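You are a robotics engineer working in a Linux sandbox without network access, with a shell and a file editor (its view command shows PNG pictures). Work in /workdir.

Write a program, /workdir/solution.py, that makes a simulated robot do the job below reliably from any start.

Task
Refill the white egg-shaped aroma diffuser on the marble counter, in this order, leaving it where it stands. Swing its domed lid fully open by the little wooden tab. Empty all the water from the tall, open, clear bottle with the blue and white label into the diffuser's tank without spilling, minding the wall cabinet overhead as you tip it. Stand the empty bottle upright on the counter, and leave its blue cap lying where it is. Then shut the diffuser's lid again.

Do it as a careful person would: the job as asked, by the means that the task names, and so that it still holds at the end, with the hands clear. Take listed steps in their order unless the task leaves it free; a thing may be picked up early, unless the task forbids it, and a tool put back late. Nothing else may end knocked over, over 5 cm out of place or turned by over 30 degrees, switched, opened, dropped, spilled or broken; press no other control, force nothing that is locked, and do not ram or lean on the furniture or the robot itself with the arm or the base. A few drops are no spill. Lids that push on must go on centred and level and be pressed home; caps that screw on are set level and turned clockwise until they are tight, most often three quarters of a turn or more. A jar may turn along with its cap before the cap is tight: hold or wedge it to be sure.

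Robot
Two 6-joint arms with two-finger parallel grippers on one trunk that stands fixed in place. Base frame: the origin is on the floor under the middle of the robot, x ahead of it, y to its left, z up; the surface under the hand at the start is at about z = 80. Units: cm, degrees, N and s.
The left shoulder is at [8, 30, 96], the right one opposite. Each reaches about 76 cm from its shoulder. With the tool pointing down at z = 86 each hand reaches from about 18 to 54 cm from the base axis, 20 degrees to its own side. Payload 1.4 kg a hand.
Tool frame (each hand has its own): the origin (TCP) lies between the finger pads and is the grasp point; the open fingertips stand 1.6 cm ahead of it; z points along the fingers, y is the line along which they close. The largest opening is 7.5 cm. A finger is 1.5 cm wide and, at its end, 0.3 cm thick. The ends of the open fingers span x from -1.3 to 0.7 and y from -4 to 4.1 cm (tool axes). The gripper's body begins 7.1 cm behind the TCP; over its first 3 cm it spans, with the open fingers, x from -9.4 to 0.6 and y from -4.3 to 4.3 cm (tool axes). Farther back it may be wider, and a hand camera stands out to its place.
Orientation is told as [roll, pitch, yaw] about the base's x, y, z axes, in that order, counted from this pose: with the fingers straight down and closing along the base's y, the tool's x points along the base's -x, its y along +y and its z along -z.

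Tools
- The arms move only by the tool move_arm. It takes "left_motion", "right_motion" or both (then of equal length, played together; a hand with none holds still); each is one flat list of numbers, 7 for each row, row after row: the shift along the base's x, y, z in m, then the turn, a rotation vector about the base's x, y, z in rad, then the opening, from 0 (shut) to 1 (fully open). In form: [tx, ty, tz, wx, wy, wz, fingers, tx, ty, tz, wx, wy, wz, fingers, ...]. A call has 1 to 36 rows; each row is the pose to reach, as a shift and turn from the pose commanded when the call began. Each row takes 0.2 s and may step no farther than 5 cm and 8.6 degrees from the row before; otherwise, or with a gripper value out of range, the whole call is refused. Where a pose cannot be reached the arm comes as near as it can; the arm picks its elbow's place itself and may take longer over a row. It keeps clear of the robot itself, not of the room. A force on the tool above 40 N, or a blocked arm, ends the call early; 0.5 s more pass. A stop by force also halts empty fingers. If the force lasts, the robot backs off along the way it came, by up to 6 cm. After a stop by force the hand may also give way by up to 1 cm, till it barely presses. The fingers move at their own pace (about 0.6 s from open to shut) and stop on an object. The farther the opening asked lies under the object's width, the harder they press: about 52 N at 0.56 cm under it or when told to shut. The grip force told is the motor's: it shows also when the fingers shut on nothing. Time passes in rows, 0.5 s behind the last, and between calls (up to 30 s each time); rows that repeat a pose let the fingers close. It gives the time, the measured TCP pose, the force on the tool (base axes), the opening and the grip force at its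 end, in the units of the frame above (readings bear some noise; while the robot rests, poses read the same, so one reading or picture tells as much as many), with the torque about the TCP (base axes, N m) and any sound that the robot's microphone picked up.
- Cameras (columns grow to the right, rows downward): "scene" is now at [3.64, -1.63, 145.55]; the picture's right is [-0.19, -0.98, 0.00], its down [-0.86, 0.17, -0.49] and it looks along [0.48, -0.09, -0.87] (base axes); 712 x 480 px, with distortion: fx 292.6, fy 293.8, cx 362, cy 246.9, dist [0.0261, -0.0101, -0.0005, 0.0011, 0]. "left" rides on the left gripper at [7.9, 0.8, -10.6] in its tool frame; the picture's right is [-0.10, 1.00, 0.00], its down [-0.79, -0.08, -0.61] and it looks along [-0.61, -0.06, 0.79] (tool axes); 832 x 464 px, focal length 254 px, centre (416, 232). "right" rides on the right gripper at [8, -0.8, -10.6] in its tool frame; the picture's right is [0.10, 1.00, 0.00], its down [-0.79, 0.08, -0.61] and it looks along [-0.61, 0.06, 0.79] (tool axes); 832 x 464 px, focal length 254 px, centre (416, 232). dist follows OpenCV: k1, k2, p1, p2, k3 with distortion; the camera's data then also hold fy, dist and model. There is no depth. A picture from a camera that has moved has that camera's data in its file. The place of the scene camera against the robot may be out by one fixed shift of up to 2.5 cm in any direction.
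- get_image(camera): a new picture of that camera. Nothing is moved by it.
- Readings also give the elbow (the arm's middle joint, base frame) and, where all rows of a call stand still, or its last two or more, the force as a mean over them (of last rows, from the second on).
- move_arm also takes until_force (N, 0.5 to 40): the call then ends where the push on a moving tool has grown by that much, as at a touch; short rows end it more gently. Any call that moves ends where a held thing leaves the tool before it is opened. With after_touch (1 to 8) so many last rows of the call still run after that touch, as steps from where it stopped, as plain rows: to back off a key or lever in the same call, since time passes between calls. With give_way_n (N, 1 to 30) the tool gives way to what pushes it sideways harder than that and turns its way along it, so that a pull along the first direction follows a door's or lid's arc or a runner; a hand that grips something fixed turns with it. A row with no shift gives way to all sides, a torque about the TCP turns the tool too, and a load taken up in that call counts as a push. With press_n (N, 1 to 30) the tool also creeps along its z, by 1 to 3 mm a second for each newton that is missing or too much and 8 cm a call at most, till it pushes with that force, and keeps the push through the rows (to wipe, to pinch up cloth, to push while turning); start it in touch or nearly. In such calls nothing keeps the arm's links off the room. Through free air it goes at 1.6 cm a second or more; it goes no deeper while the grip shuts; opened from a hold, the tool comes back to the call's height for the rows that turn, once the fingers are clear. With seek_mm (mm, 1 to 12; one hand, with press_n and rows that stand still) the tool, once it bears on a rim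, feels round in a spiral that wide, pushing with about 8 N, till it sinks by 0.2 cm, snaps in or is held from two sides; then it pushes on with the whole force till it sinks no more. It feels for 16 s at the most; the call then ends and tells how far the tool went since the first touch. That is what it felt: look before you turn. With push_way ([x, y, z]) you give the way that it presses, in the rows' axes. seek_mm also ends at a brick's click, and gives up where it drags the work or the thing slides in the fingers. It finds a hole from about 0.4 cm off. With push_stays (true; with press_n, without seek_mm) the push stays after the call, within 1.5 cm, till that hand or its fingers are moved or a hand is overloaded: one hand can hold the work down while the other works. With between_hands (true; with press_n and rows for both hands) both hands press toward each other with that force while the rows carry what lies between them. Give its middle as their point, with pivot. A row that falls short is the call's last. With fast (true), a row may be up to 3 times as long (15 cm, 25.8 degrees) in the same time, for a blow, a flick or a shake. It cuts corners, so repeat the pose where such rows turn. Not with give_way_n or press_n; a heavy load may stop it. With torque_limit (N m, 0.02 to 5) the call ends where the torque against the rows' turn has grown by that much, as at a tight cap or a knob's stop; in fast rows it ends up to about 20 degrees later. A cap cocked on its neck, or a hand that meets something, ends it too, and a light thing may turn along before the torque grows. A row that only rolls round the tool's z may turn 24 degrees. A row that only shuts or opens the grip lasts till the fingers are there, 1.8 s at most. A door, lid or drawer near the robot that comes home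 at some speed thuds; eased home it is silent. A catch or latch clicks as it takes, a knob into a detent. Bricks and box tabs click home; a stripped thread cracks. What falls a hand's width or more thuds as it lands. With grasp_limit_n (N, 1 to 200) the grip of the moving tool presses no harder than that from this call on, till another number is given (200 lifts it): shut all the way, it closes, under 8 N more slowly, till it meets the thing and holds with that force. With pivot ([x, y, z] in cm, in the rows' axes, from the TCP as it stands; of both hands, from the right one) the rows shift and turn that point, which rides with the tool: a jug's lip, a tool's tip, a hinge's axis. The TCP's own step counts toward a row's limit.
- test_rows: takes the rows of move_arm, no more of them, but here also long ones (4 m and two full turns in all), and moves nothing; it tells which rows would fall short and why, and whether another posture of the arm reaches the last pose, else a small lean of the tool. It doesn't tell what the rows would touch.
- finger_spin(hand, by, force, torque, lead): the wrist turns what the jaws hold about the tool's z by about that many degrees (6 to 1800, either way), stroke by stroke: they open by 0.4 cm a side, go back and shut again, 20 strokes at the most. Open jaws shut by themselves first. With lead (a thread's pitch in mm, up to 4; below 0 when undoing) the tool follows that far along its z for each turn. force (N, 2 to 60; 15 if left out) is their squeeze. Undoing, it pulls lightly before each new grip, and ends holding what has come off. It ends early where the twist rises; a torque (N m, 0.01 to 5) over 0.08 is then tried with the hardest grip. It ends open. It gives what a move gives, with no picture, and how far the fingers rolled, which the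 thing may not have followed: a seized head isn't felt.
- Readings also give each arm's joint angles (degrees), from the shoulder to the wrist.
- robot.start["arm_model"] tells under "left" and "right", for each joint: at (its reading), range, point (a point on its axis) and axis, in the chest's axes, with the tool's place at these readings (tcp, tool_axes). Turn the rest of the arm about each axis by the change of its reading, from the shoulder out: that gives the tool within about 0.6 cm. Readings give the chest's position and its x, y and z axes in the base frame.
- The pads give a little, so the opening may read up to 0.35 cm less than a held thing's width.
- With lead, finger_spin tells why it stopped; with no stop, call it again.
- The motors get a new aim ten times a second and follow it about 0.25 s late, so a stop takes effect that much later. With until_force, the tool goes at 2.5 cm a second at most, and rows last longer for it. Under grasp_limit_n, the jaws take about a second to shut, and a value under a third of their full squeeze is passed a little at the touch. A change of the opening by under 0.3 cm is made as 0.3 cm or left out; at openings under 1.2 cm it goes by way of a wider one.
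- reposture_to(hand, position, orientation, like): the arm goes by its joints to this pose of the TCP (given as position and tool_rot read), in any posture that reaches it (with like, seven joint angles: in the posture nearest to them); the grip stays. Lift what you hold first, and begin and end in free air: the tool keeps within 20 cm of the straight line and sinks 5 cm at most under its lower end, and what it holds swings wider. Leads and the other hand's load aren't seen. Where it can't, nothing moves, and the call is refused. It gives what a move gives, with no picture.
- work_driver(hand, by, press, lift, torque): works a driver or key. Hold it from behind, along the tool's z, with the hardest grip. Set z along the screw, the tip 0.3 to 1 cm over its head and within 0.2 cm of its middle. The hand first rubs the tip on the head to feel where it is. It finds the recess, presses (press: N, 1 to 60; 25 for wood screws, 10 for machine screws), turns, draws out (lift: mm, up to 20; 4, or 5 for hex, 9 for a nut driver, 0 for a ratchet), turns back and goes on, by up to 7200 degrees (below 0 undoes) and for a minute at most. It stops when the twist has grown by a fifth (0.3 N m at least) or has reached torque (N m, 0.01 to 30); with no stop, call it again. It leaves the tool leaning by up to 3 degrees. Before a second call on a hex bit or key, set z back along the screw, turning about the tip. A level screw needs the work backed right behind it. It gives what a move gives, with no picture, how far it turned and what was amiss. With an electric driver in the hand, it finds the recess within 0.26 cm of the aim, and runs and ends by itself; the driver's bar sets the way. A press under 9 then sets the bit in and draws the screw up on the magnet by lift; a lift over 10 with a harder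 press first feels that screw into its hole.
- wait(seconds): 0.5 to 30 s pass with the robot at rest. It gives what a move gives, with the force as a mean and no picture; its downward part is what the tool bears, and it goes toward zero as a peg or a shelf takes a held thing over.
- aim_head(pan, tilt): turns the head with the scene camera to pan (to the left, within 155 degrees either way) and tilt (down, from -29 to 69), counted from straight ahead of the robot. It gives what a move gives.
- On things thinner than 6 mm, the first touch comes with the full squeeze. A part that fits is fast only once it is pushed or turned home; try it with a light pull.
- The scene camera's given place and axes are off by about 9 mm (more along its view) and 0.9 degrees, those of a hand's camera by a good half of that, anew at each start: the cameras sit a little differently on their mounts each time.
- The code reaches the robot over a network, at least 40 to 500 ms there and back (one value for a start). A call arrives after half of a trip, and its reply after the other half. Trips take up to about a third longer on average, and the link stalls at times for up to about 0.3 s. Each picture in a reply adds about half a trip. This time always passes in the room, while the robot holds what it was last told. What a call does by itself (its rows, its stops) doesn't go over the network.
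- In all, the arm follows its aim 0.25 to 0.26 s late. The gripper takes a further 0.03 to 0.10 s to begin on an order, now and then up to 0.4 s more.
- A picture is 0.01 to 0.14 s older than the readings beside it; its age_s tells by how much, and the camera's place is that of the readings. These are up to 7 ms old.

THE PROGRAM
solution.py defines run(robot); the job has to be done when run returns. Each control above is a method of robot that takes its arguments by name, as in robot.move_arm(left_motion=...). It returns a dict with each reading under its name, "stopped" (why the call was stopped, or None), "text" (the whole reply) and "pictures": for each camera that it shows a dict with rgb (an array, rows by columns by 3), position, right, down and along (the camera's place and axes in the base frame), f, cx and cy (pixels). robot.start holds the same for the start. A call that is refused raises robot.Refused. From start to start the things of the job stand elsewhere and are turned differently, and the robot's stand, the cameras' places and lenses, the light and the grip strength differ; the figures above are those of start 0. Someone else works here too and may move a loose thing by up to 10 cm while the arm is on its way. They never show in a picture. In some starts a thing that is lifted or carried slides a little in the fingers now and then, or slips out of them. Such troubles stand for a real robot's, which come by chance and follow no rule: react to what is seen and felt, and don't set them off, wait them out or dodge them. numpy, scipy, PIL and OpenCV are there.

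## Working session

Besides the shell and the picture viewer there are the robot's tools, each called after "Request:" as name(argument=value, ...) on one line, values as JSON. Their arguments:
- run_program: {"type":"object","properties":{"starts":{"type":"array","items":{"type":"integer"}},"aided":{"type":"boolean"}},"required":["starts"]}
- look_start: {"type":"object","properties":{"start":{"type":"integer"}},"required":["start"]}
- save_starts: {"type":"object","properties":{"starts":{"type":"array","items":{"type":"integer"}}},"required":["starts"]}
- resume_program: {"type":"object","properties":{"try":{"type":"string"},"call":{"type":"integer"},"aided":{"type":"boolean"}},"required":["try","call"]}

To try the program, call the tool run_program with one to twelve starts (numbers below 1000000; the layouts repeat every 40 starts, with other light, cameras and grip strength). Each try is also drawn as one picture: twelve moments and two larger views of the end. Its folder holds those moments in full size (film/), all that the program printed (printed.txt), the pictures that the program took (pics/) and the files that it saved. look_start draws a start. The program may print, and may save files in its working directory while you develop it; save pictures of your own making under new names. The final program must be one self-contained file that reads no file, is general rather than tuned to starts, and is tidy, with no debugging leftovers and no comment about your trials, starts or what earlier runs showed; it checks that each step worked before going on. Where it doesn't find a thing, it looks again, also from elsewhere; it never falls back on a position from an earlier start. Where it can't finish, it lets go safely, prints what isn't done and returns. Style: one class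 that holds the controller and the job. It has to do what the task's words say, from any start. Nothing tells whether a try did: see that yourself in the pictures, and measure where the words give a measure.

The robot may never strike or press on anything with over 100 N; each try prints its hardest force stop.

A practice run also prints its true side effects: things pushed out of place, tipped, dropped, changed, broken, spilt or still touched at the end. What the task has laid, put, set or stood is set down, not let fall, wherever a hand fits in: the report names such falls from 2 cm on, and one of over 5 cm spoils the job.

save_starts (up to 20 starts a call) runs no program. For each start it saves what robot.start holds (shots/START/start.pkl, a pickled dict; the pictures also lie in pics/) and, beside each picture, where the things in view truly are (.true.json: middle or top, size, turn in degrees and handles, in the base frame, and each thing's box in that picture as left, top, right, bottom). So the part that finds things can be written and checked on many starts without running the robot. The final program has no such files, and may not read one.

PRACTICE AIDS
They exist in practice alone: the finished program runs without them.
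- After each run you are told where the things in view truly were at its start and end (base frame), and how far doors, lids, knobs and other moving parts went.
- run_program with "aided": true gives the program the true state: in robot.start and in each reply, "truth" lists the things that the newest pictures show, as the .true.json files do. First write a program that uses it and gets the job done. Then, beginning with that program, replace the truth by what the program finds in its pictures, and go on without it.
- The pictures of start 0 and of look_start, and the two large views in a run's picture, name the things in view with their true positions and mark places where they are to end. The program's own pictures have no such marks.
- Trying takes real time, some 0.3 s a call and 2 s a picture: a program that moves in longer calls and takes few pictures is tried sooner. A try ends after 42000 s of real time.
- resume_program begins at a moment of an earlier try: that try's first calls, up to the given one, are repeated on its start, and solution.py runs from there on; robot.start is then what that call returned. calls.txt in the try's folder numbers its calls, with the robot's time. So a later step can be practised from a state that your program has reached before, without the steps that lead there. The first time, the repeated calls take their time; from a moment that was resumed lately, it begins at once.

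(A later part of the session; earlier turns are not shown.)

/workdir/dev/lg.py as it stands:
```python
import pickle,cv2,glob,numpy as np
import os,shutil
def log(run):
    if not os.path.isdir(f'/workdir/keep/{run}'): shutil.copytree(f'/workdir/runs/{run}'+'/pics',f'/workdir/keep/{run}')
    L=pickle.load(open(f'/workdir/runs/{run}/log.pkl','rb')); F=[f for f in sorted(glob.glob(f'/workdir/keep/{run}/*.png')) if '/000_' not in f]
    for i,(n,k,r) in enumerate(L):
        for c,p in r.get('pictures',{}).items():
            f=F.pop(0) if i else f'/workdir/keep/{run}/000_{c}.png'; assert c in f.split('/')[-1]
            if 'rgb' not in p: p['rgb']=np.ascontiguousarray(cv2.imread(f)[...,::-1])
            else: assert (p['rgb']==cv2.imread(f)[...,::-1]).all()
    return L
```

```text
truly, at the start (base frame, cm): aroma diffuser lid middle [68.8, -10.9, 92.0], turned to -0.0 degrees (shut 0.0, open 105.0); distilled water bottle middle [52.8, -15.2, 89.4], turned 135.0 degrees; aroma diffuser middle [68.8, -10.8, 85.5], turned 22.0 degrees; distilled water bottle cap middle [33.0, -20.0, 80.8], turned 90.0 degrees; body lotion bottle middle [50.0, -46.5, 88.7], turned -100.0 degrees; hair dryer middle [58.5, 41.5, 83.4], turned -99.0 degrees; straightener arm middle [45.2, 6.5, 85.1], turned to 9.0 degrees (shut 0.0, open 9.0); pegs drawer middle [47.0, -31.5, 63.9], slid to 0.0 (shut 0.0, open 39.0); heat mat middle [47.0, 6.5, 80.2], turned -90.0 degrees; hair straightener middle [47.3, 6.5, 82.1], turned -90.0 degrees; face cloths drawer middle [47.0, 18.5, 63.9], slid to 0.0 (shut 0.0, open 39.0); make-up brush middle [66.0, -42.7, 88.4], turned 85.0 degrees; make-up brush middle [64.8, -46.7, 87.4], turned -169.0 degrees; hair dryer cord middle [68.2, 37.1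, 82.2]; straightener key middle [58.0, 6.5, 84.1], slid to -0.0 (shut 0.0, open 0.3); hair spray can middle [70.0, -33.5, 89.8], turned -95.0 degrees
truly, at the end (base frame, cm): aroma diffuser lid middle [69.2, -11.1, 92.0], turned to -0.0 degrees (shut 0.0, open 105.0); distilled water bottle middle [47.2, -24.5, 89.4], turned 132.0 degrees; aroma diffuser middle [69.2, -11.0, 85.5], turned 27.0 degrees; distilled water bottle cap middle [33.0, -20.0, 80.8], turned 90.0 degrees; body lotion bottle pump middle [49.2, -46.4, 99.7], slid to -0.0 (shut 0.0, open 1.4); body lotion bottle middle [50.0, -46.5, 88.7], turned -100.0 degrees; straightener arm middle [45.2, 6.5, 85.1], turned to 9.0 degrees (shut 0.0, open 9.0); hair dryer middle [58.5, 41.5, 83.4], turned -99.0 degrees; heat mat middle [47.0, 6.5, 80.2], turned -90.0 degrees; hair straightener middle [47.3, 6.5, 82.1], turned -90.0 degrees; hair towel middle [35.2, 63.3, 80.3], its own corners [[27.3, 73.6, 80.3], [26.7, 53.9, 80.3], [42.5, 53.2, 80.3], [43.2, 72.8, 80.3]], 100% lying open; hair dryer switch middle [60.7, 45.6, 85.1], turned to -0.0 degrees (shut 0.0, open 50.0); make-up brush middle [66.0, -42.7, 88.4], turned 85.0 degrees; make-up brush middle [64.8, -46.7, 87.4], turned -169.0 degrees; hair spray can cap middle [70.0, -33.5, 100.0], turned -95.0 degrees
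truly, parts that move: aroma diffuser lid turns from 0 (shut) to 105 (open) degrees: -0 at the start, -0 to 105 on the way, -0 at the end; straightener arm turns from 0 (shut) to 9 (open) degrees: 9 at the start, 9 to 9 on the way, 9 at the end; pegs drawer slides from 0 (shut) to 390 (open) mm: 0 at the start, 0 to 0 on the way, 0 at the end; face cloths drawer slides from 0 (shut) to 390 (open) mm: 0 at the start, 0 to 0 on the way, 0 at the end; straightener key slides from 0 (shut) to 3 (open) mm: -0 at the start, -0 to -0 on the way, -0 at the end; body lotion bottle pump slides from 0 (shut) to 14 (open) mm: -0 at the start, -0 to -0 on the way, -0 at the end; hair dryer switch turns from 0 (shut) to 50 (open) degrees: -0 at the start, -0 to -0 on the way, -0 at the end; aroma diffuser key slides from 0 (shut) to 3 (open) mm: -0 at the start, -0 to -0 on the way, -0 at the end
The diffuser is refilled and shut, and the bottle stands on the counter.

start 211: the program ran to its end; ended at 342 s after 219 calls; force stops 0; side effects: none; picture: runs/039_start211/film.png
truly, at the start (base frame, cm): aroma diffuser lid middle [65.9, -13.8, 92.0], turned to -0.0 degrees (shut 0.0, open 105.0); distilled water bottle middle [36.1, -1.0, 89.4], turned 8.0 degrees; aroma diffuser middle [65.8, -13.9, 85.5], turned 126.0 degrees; body lotion bottle middle [45.0, -41.5, 88.7], turned -100.0 degrees; body lotion bottle pump middle [44.2, -41.4, 99.7], slid to -0.0 (shut 0.0, open 1.4); straightener arm middle [40.2, 11.5, 85.1], turned to 9.0 degrees (shut 0.0, open 9.0); hair straightener middle [42.3, 11.5, 82.1], turned -90.0 degrees; heat mat middle [42.0, 11.5, 80.2], turned -90.0 degrees; distilled water bottle cap middle [28.0, -15.0, 80.8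], turned 90.0 degrees; hair dryer middle [53.5, 46.5, 83.4], turned -99.0 degrees; make-up brush middle [59.8, -41.7, 87.4], turned -169.0 degrees; make-up brush middle [61.0, -37.7, 88.4], turned 85.0 degrees; straightener key middle [53.0, 11.5, 84.1], slid to -0.0 (shut 0.0, open 0.3); brush pot middle [61.0, -40.5, 84.8], turned 90.0 degrees; pegs drawer middle [42.0, -26.5, 63.9], slid to 0.0 (shut 0.0, open 39.0); hair spray can middle [65.0, -28.5, 89.8], turned -95.0 degrees
truly, at the end (base frame, cm): aroma diffuser lid middle [66.0, -13.8, 92.0], turned to -0.0 degrees (shut 0.0, open 105.0); distilled water bottle middle [36.5, -0.9, 89.4], turned 6.0 degrees; aroma diffuser middle [65.9, -13.9, 85.5], turned 125.0 degrees; body lotion bottle pump middle [44.2, -41.4, 99.7], slid to -0.0 (shut 0.0, open 1.4); distilled water bottle cap middle [28.0, -15.0, 80.8], turned 90.0 degrees; straightener arm middle [40.2, 11.5, 85.1], turned to 9.0 degrees (shut 0.0, open 9.0); body lotion bottle middle [45.0, -41.5, 88.7], turned -100.0 degrees; hair straightener middle [42.3, 11.5, 82.1], turned -90.0 degrees; heat mat middle [42.0, 11.5, 80.2], turned -90.0 degrees; straightener key middle [53.0, 11.5, 84.1], slid to -0.0 (shut 0.0, open 0.3); hair spray can cap middle [65.0, -28.5, 100.0], turned -95.0 degrees; hair dryer middle [53.5, 46.5, 83.4], turned -99.0 degrees; make-up brush middle [61.0, -37.7, 88.4], turned 85.0 degrees; make-up brush middle [59.8, -41.7, 87.4], turned -169.0 degrees; hair spray can middle [65.0, -28.5, 89.8], turned -95.0 degrees; hair dryer switch middle [55.7, 50.6, 85.1], turned to -0.0 degrees (shut 0.0, open 50.0)
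truly, parts that move: aroma diffuser lid turns from 0 (shut) to 105 (open) degrees: -0 at the start, -0 to 105 on the way, -0 at the end; body lotion bottle pump slides from 0 (shut) to 14 (open) mm: -0 at the start, -0 to -0 on the way, -0 at the end; straightener arm turns from 0 (shut) to 9 (open) degrees: 9 at the start, 9 to 9 on the way, 9 at the end; straightener key slides from 0 (shut) to 3 (open) mm: -0 at the start, -0 to -0 on the way, -0 at the end; pegs drawer slides from 0 (shut) to 390 (open) mm: 0 at the start, 0 to 0 on the way, 0 at the end; face cloths drawer slides from 0 (shut) to 390 (open) mm: 0 at the start, 0 to 0 on the way, 0 at the end; hair dryer switch turns from 0 (shut) to 50 (open) degrees: -0 at the start, -0 to -0 on the way, -0 at the end
Setback: the bottle can't be poured as it is held.
The diffuser is refilled and shut, and the bottle stands on the counter.
```

```bash
cd /workdir; cmp solution.py solution_039.py && echo same; ls runs | tail -15; ls keep | tail -5; wc -l solution.py; cat dev/ds2.py
```

```text
same
038_start161
038_start167
038_start171
039_start173
039_start175
039_start177
039_start178
039_start182
039_start185
039_start189
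039_start192
039_start193
039_start198
039_start205
039_start211
038_start148
038_start153
038_start161
038_start167
038_start171
1623 solution.py
"ds2.py runs: wet spots on the counter, seen from above, from the scene pictures before and after the pour"
from rf import *
import re,pickle
from lg import log
import core as m
def where(run):
    T=json.load(open(glob.glob('/workdir/shots/%d/pics/*scene.true.json'%(int(run.split('start')[1])%40))[0])); T=T if isinstance(T,list) else T['things']
    t=[t for t in T if t['name']=='aroma diffuser'][0]; return np.array(t['centre'])
def pair(run):
    if os.path.exists(f'/workdir/runs/{run}/log.pkl'):
        L=log(run); W=[i for i,(n,k,r) in enumerate(L) if n=='wait' and k['seconds']>1]; S=[i+1 for i,l in enumerate(L) if l[0]=='aim_head']; get=lambda k:L[k][2]['pictures']['scene']
    else:
        C=calls(run); W=[i for i,c in C.items() if c[1]=='wait'][1:]; S=[i+1 for i,c in C.items() if c[1]=='aim_head']; get=lambda k:pic(C[k][2])
    return get(max(s for s in S if s<W[0])),get(min(s for s in S if s>W[-1]))
if __name__=='__main__':
  ims=[];lab=[]
  for run in sys.argv[1:]:
    D=where(run); G=m.grid(D[0]+np.linspace(14,-24,280),D[1]+np.linspace(19,-19,280),[80.])[:,:,0]
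    A,B=(np.log(m.map_coordinates(p['rgb'].astype(np.float32)[...,0],m.DiffuserRefill.project(m.SimpleNamespace(picture=p),(np.array(p['position']),np.column_stack([p['right'],p['down'],p['along']])),G).transpose(2,0,1)[::-1],order=3).clip(0)+20) for p in pair(run))
    w=cv2.findTransformECC(A,B,np.eye(2,3,dtype=np.float32),cv2.MOTION_AFFINE,(3,30,1e-5),None,1)[1]; B=cv2.warpAffine(B,w,A.shape[::-1],flags=cv2.INTER_CUBIC|cv2.WARP_INVERSE_MAP,borderMode=cv2.BORDER_REPLICATE)
    d=cv2.GaussianBlur(B-A,(0,0),1.3); d-=np.median(d)
    ims.append(cv2.cvtColor(np.clip(d*1200+128,0,255).astype('uint8'),cv2.COLOR_GRAY2BGR)); lab.append(run[9:])
  mont(ims,6,'/workdir/v/a.png',1,lab)
```

```bash
cd /workdir; cp -r runs/039_* keep/; cd dev; python ds2.py $(cd ../runs; ls -d 039_*); cd ..; for r in runs/039_*; do echo == $r; cat $r/printed.txt; done; ls runs/039_start173
```

```text
== runs/039_start173
Setback: the right arm was held back on its way.
The diffuser is refilled and shut, and the bottle stands on the counter.
== runs/039_start175
The diffuser is refilled and shut, and the bottle stands on the counter.
== runs/039_start177
The diffuser is refilled and shut, and the bottle stands on the counter.
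== runs/039_start178
The diffuser is refilled and shut, and the bottle stands on the counter.
== runs/039_start182
The diffuser is refilled and shut, and the bottle stands on the counter.
== runs/039_start185
The diffuser is refilled and shut, and the bottle stands on the counter.
== runs/039_start189
The diffuser is refilled and shut, and the bottle stands on the counter.
== runs/039_start192
The diffuser is refilled and shut, and the bottle stands on the counter.
== runs/039_start193
The diffuser is refilled and shut, and the bottle stands on the counter.
== runs/039_start198
The diffuser is refilled and shut, and the bottle stands on the counter.
== runs/039_start205
The diffuser is refilled and shut, and the bottle stands on the counter.
== runs/039_start211
Setback: the bottle can't be poured as it is held.
The diffuser is refilled and shut, and the bottle stands on the counter.
calls.txt
film
film.png
pics
printed.txt
solution.py
```

View /workdir/v/a.png

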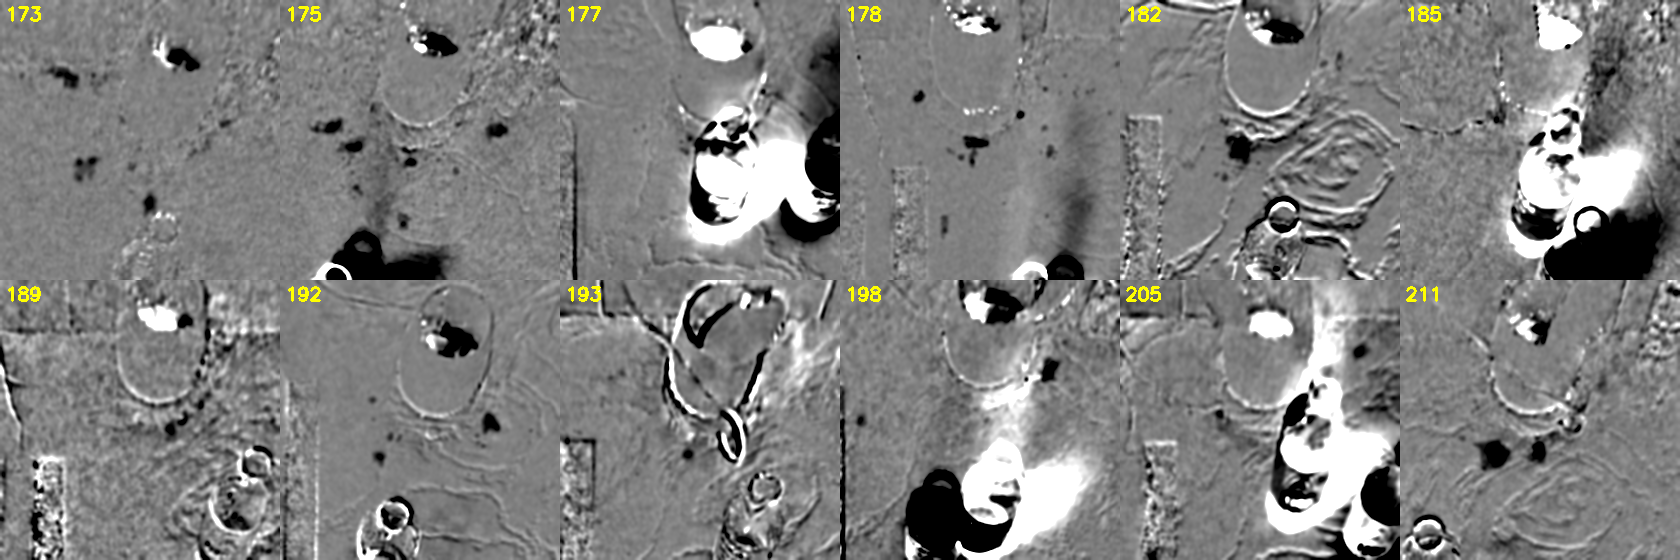

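```bash
cd /workdir; cat runs/039_start173/calls.txt | cut -c1-170 | head -120; cat dev/fc.py
```

```text
1 1.8 s aim_head
2 2.0 s get_image
3 4.3 s move_arm
4 6.3 s move_arm
5 8.2 s move_arm
6 10.1 s move_arm
7 12.8 s move_arm
8 15.5 s move_arm
9 16.7 s aim_head
10 16.9 s get_image
11 17.3 s get_image
12 17.6 s get_image
13 25.2 s move_arm
14 25.4 s get_image
15 26.1 s get_image
16 26.7 s get_image
17 29.9 s move_arm
18 30.1 s get_image
19 32.6 s move_arm
20 34.1 s move_arm
21 34.3 s get_image
22 36.7 s move_arm
23 36.9 s get_image
24 39.9 s move_arm
25 41.6 s move_arm
26 41.8 s get_image
27 42.1 s get_image
28 42.5 s get_image
29 45.1 s move_arm
30 46.8 s move_arm
31 47.0 s get_image
32 47.4 s get_image
33 47.7 s get_image
34 50.6 s move_arm
35 52.5 s move_arm
36 52.7 s get_image
37 53.0 s get_image
38 53.3 s get_image
39 56.2 s move_arm
40 56.4 s get_image
41 56.7 s get_image
42 57.0 s get_image
43 60.1 s move_arm
44 60.3 s get_image
45 60.6 s get_image
46 61.0 s get_image
47 64.1 s move_arm
48 64.3 s get_image
49 64.7 s get_image
50 65.0 s get_image
51 68.0 s move_arm
52 68.2 s get_image
53 68.6 s get_image
54 68.9 s get_image
55 72.0 s move_arm
56 72.2 s get_image
57 72.5 s get_image
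58 72.8 s get_image
59 75.9 s move_arm
60 76.1 s get_image
61 76.4 s get_image
62 76.8 s get_image
63 79.8 s move_arm
64 80.0 s get_image
65 80.3 s get_image
66 80.7 s get_image
67 82.9 s move_arm
68 84.7 s move_arm
69 87.6 s move_arm
70 93.5 s move_arm
71 94.7 s aim_head
72 94.9 s get_image
73 95.2 s get_image
74 95.5 s get_image
75 101.2 s move_arm
76 104.7 s move_arm
77 105.0 s get_image
78 108.2 s move_arm
79 108.4 s get_image
80 111.1 s move_arm
81 111.3 s get_image
82 114.0 s move_arm
83 114.2 s get_image
84 116.8 s move_arm
85 118.0 s wait
86 118.2 s get_image
87 121.3 s move_arm
88 123.0 s move_arm
89 123.2 s get_image
90 123.8 s get_image
91 132.5 s move_arm
92 132.7 s get_image
93 133.2 s get_image
94 138.9 s move_arm
95 139.1 s get_image
96 139.6 s get_image
97 140.1 s get_image
98 144.0 s move_arm
99 144.2 s get_image
100 144.7 s get_image
101 146.5 s move_arm
102 152.3 s move_arm
103 156.0 s wait
104 156.2 s get_image
105 163.7 s move_arm
106 165.6 s move_arm
107 165.8 s get_image
108 175.3 s move_arm
109 175.5 s get_image
110 178.4 s move_arm
111 179.9 s move_arm
112 180.1 s get_image
113 182.9 s move_arm
114 184.6 s move_arm
115 187.7 s move_arm
116 187.9 s get_image
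117 193.5 s move_arm
118 199.5 s move_arm
119 200.7 s aim_head
120 200.9 s get_image
"calls of a final-build run with their pictures"
import sys,glob,json,os,numpy as np,cv2
sys.path.insert(0,'/workdir'); from mont import mont
def calls(run):
    d=f'/workdir/keep/{run}' if os.path.isdir(f'/workdir/keep/{run}/pics') else f'/workdir/runs/{run}'
    F=[f for f in sorted(glob.glob(d+'/pics/*.png'),key=lambda f:int(os.path.basename(f).split('_')[0])) if '/000_' not in f]; C={}
    for l in open(d+'/calls.txt'):
        w=l.split(); C[int(w[0])]=(float(w[1]),w[3],F.pop(0) if w[3]=='get_image' and F else None,' '.join(w[4:]))
    return C
if __name__=='__main__':
    C=calls(sys.argv[1])
    if len(sys.argv)==2:
        print(' '.join(('\n%d@%.0fs HEAD'%(i,t) if n=='aim_head' else '%d%s'%(i,os.path.basename(f).split('_')[1][0].upper()) if f else 'w' if n=='wait' else '.'+x) for i,(t,n,f,x) in C.items()))
    else:
        cs=list(map(int,sys.argv[2].split(',')))
        mont([((cv2.imread(C[c][2])/255.)**.8*255).astype('uint8') for c in cs],int(sys.argv[4]) if len(sys.argv)>4 else 2,'/workdir/v/a.png',float(sys.argv[3]),[str(c) for c in cs])
```

View /workdir/runs/039_start173/film.png

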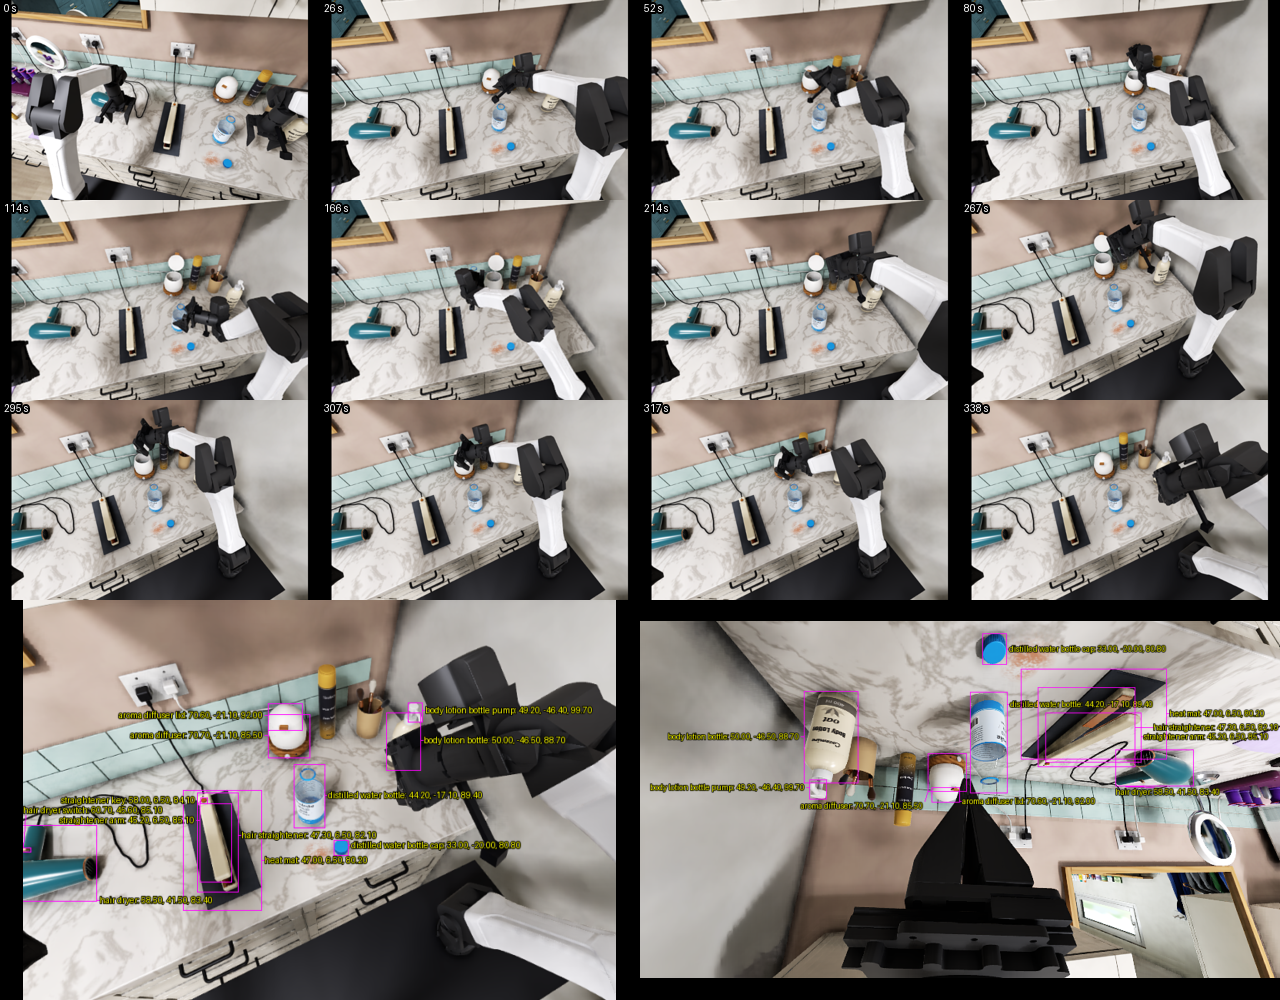

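View /workdir/runs/039_start211/film.png

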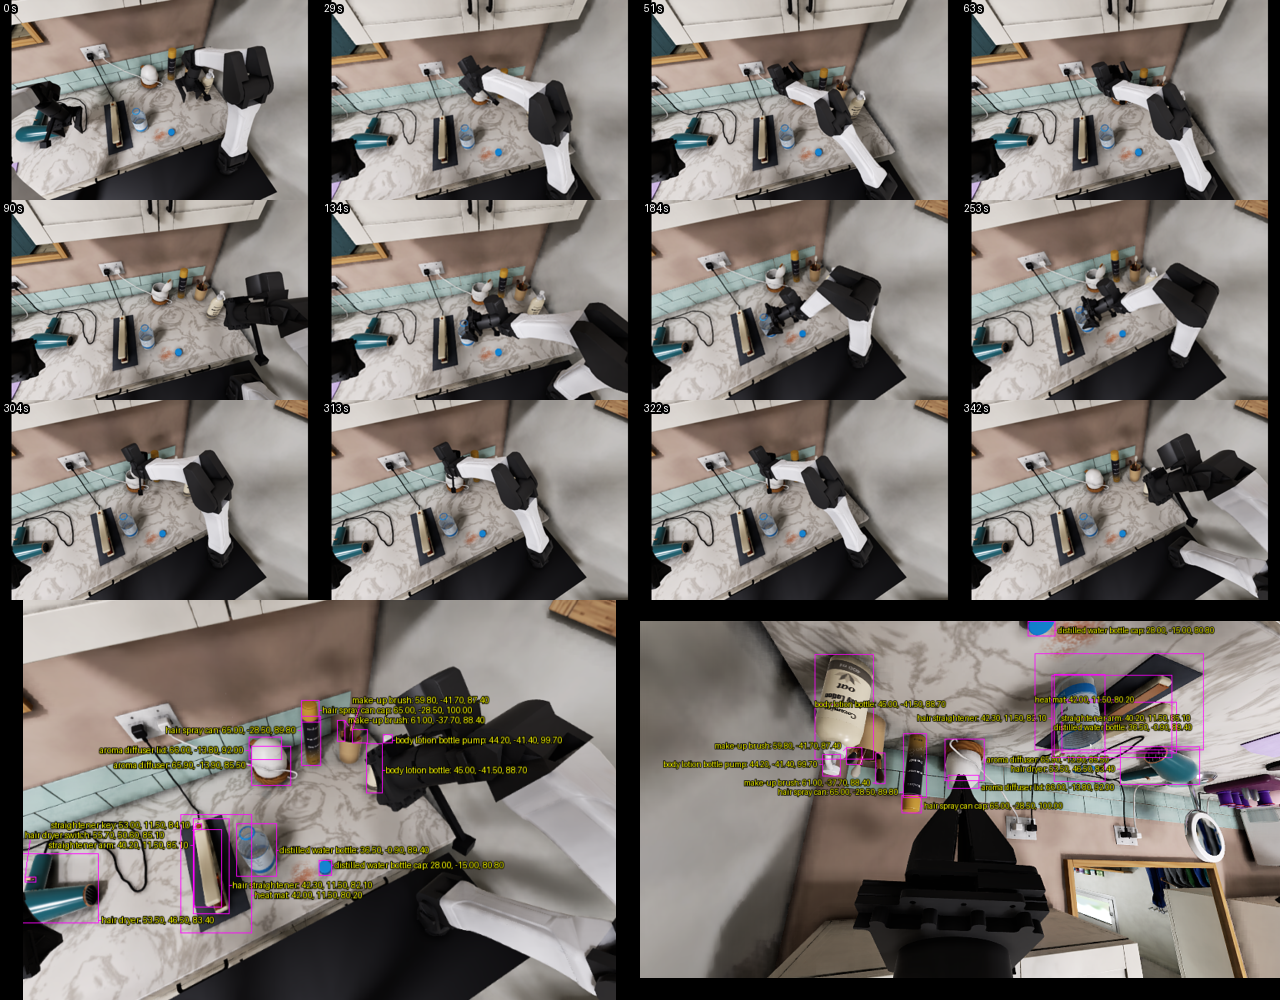

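```bash
cd /workdir/dev; python fc.py 039_start173; python fc.py 039_start211; cd ..; grep -n "held back" -B28 -A6 solution.py | head -110; grep -n "can't be poured" -B25 -A5 solution.py
```

```text
1@2s HEAD 2S . . . . . . 
9@17s HEAD 10S 11R 12L . 14R 15S 16R . 18R . . 21R . 23R . . 26S 27R 28L . . 31S 32R 33L . . 36S 37R 38L . 40S 41R 42L . 44S 45R 46L . 48S 49R 50L . 52S 53R 54L . 56S 57R 58L . 60S 61R 62L . 64S 65R 66L . . . . 
71@95s HEAD 72S 73R 74L . . 77R . 79R . 81R . 83R . w 86R . . 89R 90R . 92R 93R . 95R 96S 97L . 99R 100S . . w 104R . . 107R . 109R . . 112R . . . 116R . . 
119@201s HEAD 120S 121R 122L . . 125R 126S 127R . 129R 130S 131R . 133R . . . . 138R 139S . . . . . . . 
147@253s HEAD 148S 149R 150L . . 153R 154S 155R . 157R 158S 159R . 161R . . . 165R . . . . 170R . 172S 173R 174L . 176S 177R 178L . 180S 181R 182L . 184S 185R 186L . 188S 189R 190L . 192S 193R 194L . 196S 197R 198L . 200S 201R 202L . 204S 205R 206L . 208S 209R 210L . . . . . 
216@337s HEAD 217S 218R 219L

1@2s HEAD 2S . . . . . . 
9@17s HEAD 10S 11R 12L . . 15R 16S 17R . 19R . . 22R . . 25R . 27S 28R 29L . 31S 32R 33L . 35S 36R 37L . 39S 40R 41L . 43S 44R 45L . 47S 48R 49L . 51S 52R 53L . 55S 56R 57L . 59S 60R 61L . 63S 64R 65L . . . . . 
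71@90s HEAD 72S 73R 74L . . 77R . 79R . . . 83R . 85R . w 88R . . 91R 92R 93R . 95R . . . 99R . . . 103R . . . 
107@162s HEAD 108S 109R 110L . . 113R . 115R . 117R . 119R . w 122R . . . 126R 127R . 129R 130R . 132R 133S 134L . . . 138R 139S . . w 143R . . 146R . 148R . . 151R . . . 155R . . 
158@279s HEAD 159S 160R 161L . 163R 164S 165R . 167R . 169R . 171R . 173S 174R 175L . 177S 178R 179L . 181S 182R 183L . 185S 186R 187L . 189S 190R 191L . 193S 194R 195L . 197S 198R 199L . 201S 202R 203L . 205S 206R 207L . 209S 210R 211L . . . . 
216@341s HEAD 217S 218R 219L
938-            count = min(36, np.argmax(np.r_[np.linalg.norm(turns, axis=1), math.pi] > 110 * DEG))
939-            fingers = np.full(len(path), self.opening[hand] / FULL_OPENING)
940-            rows = np.column_stack([(aim.tcp - start.tcp) / 100, turns, fingers])
941-            reply = self.robot.move_arm(**{hand + "_motion": rows[:count].ravel().tolist()}, **options)
942-            self.read(reply)
943-            if reply["stopped"] or "out of reach" in reply["text"]:
944-                self.command[hand] = self.joints[hand].copy()
945-                if self.holder == hand and "left the tool" in str(reply["stopped"]):
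946-                    self.let_go()
947-                    raise RuntimeError("the bottle slipped out of the fingers")
948-                return False
949-            self.command[hand], path = path[count - 1], path[count:]
950-        return True
951-
952-    def lead(self, hand, postures):
953-        """Go through some postures, one a row, leading each joint by its sag and its friction."""
954-        lead, rows = self.command[hand] - self.sag[hand] - self.joints[hand], []
955-        for posture, step in zip(postures, np.diff(postures, axis=0, prepend=self.joints[hand][None])):
956-            lead = np.clip(lead + 4 * step, -friction(posture), friction(posture))
957-            rows.append(np.clip(posture + self.sag[hand] + lead, JOINT_LOW - 3 * DEG, JOINT_HIGH + 3 * DEG))
958-        if not self.send(hand, np.array([(self.command[hand] + rows[0]) / 2] + rows)):
959-            self.give_way(hand)
960-
961-    def give_way(self, hand):
962-        """Take the push off an arm that something holds back, and remember where that was."""
963-        self.stops[hand].append(self.joints[hand].copy())
964-        self.sag[hand] = np.zeros(6)
965-        self.send(hand, np.linspace(self.command[hand], self.joints[hand], 5)[1:])
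966:        raise RuntimeError(f"the {hand} arm was held back on its way")
967-
968-    def follow(self, hand, path, speed=15.0):
969-        """Go through some postures at up to that many cm a second."""
970-        path = np.vstack([self.joints[hand], path])
971-        path = along(path, np.linspace(0, 1, 20 * len(path) - 19))
972-        steps = strides(hand, path) + 1e-9
1488-        self.sag[hand] = np.zeros(6)
1489-
1490-    def lift_to(self, foot, heading, settle=True):
1491-        """Raise or lower the bottle, upright, on a straight line."""
1492-        hand = self.holder
1493-        path = self.holding(hand, self.bottle_in_hand(), np.linspace(self.bottle()[0], foot, 4)[1:], about(2, heading))
1494-        self.follow(hand, path, 3.0)
1495-        if settle:
1496-            self.settle(hand, path[-1], 0.25)
1497-
1498-    def carry(self, foot, heading):
1499-        """Take the bottle, upright, to a place."""
1500-        hand, held, (start, axes) = self.holder, self.bottle_in_hand(), self.bottle()
1501-        path = self.route(hand, np.r_[start, math.atan2(axes[1, 0], axes[0, 0])], np.r_[foot, heading], [5, 5, 4, 0.25],
1502-                          lambda p: self.holding(hand, held, p[..., :3], about(2, p[..., 3])))
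1503-        self.follow(hand, path, 8.0)
1504-        self.check_hold()
1505-
1506-    def pour(self):
1507-        """Tip the bottle over the tank, stage by stage, till it has drained, and right it again."""
1508-        hand = self.holder
1509-        seen = self.check_hold()
1510-        plan = self.plan_pour(hand, self.bottle_in_hand())
1511-        if not seen or plan.cost > min(1.5 * self.pour_cost + 4 + 2 * self.setbacks, FEASIBLE):
1512-            self.stand_bottle()
1513:            raise RuntimeError("the bottle can't be poured as it is held")
1514-
1515-        def postures(tilts, lower=0.0):
1516-            at = np.interp(tilts, POUR[:, 0], np.linspace(0, 1, len(POUR)))
1517-            stages = along(POUR, at)
1518-            stages[:, 2] -= lower
```

```bash
cd /workdir; sed -n 118,200p runs/039_start173/calls.txt | tr '\n' ';'
```

```text
118 199.5 s move_arm;119 200.7 s aim_head;120 200.9 s get_image;121 201.2 s get_image;122 201.6 s get_image;123 208.5 s move_arm;124 213.2 s move_arm;125 213.4 s get_image;126 214.0 s get_image;127 214.6 s get_image;128 217.2 s move_arm;129 217.4 s get_image;130 217.9 s get_image;131 218.5 s get_image;132 221.3 s move_arm;133 221.6 s get_image;134 223.9 s move_arm;135 225.7 s move_arm;136 227.4 s move_arm;137 229.1 s move_arm;138 229.4 s get_image;139 229.9 s get_image;140 231.9 s move_arm;141 233.6 s move_arm;142 235.2 s move_arm;143 238.1 s move_arm;144 243.9 s move_arm;145 249.9 s move_arm;146 251.9 s move_arm;147 253.3 s aim_head;148 253.5 s get_image;149 253.8 s get_image;150 254.2 s get_image;151 261.1 s move_arm;152 265.7 s move_arm;153 265.9 s get_image;154 266.6 s get_image;155 267.2 s get_image;156 269.9 s move_arm;157 270.1 s get_image;158 270.6 s get_image;159 271.2 s get_image;160 273.6 s move_arm;161 273.8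 s get_image;162 276.2 s move_arm;163 277.7 s move_arm;164 279.3 s move_arm;165 279.5 s get_image;166 281.6 s move_arm;167 283.2 s move_arm;168 284.7 s move_arm;169 286.2 s move_arm;170 286.4 s get_image;171 289.1 s move_arm;172 289.3 s get_image;173 289.6 s get_image;174 289.9 s get_image;175 292.2 s move_arm;176 292.4 s get_image;177 292.7 s get_image;178 293.1 s get_image;179 295.1 s move_arm;180 295.3 s get_image;181 295.6 s get_image;182 295.9 s get_image;183 298.0 s move_arm;184 298.2 s get_image;185 298.6 s get_image;186 298.9 s get_image;187 300.9 s move_arm;188 301.2 s get_image;189 301.5 s get_image;190 301.8 s get_image;191 303.9 s move_arm;192 304.1 s get_image;193 304.4 s get_image;194 304.8 s get_image;195 306.8 s move_arm;196 307.0 s get_image;197 307.4 s get_image;198 307.7 s get_image;199 309.7 s move_arm;200 309.9 s get_image;
```

```bash
cd /workdir/dev; python fc.py 039_start173 133,138,130,139,161,170 0.95 2; cp ../v/a.png ../v/b.png; python fc.py 039_start211 85,88,91,93,95,99,122,127 0.9 2
```

```text
(no output)
```

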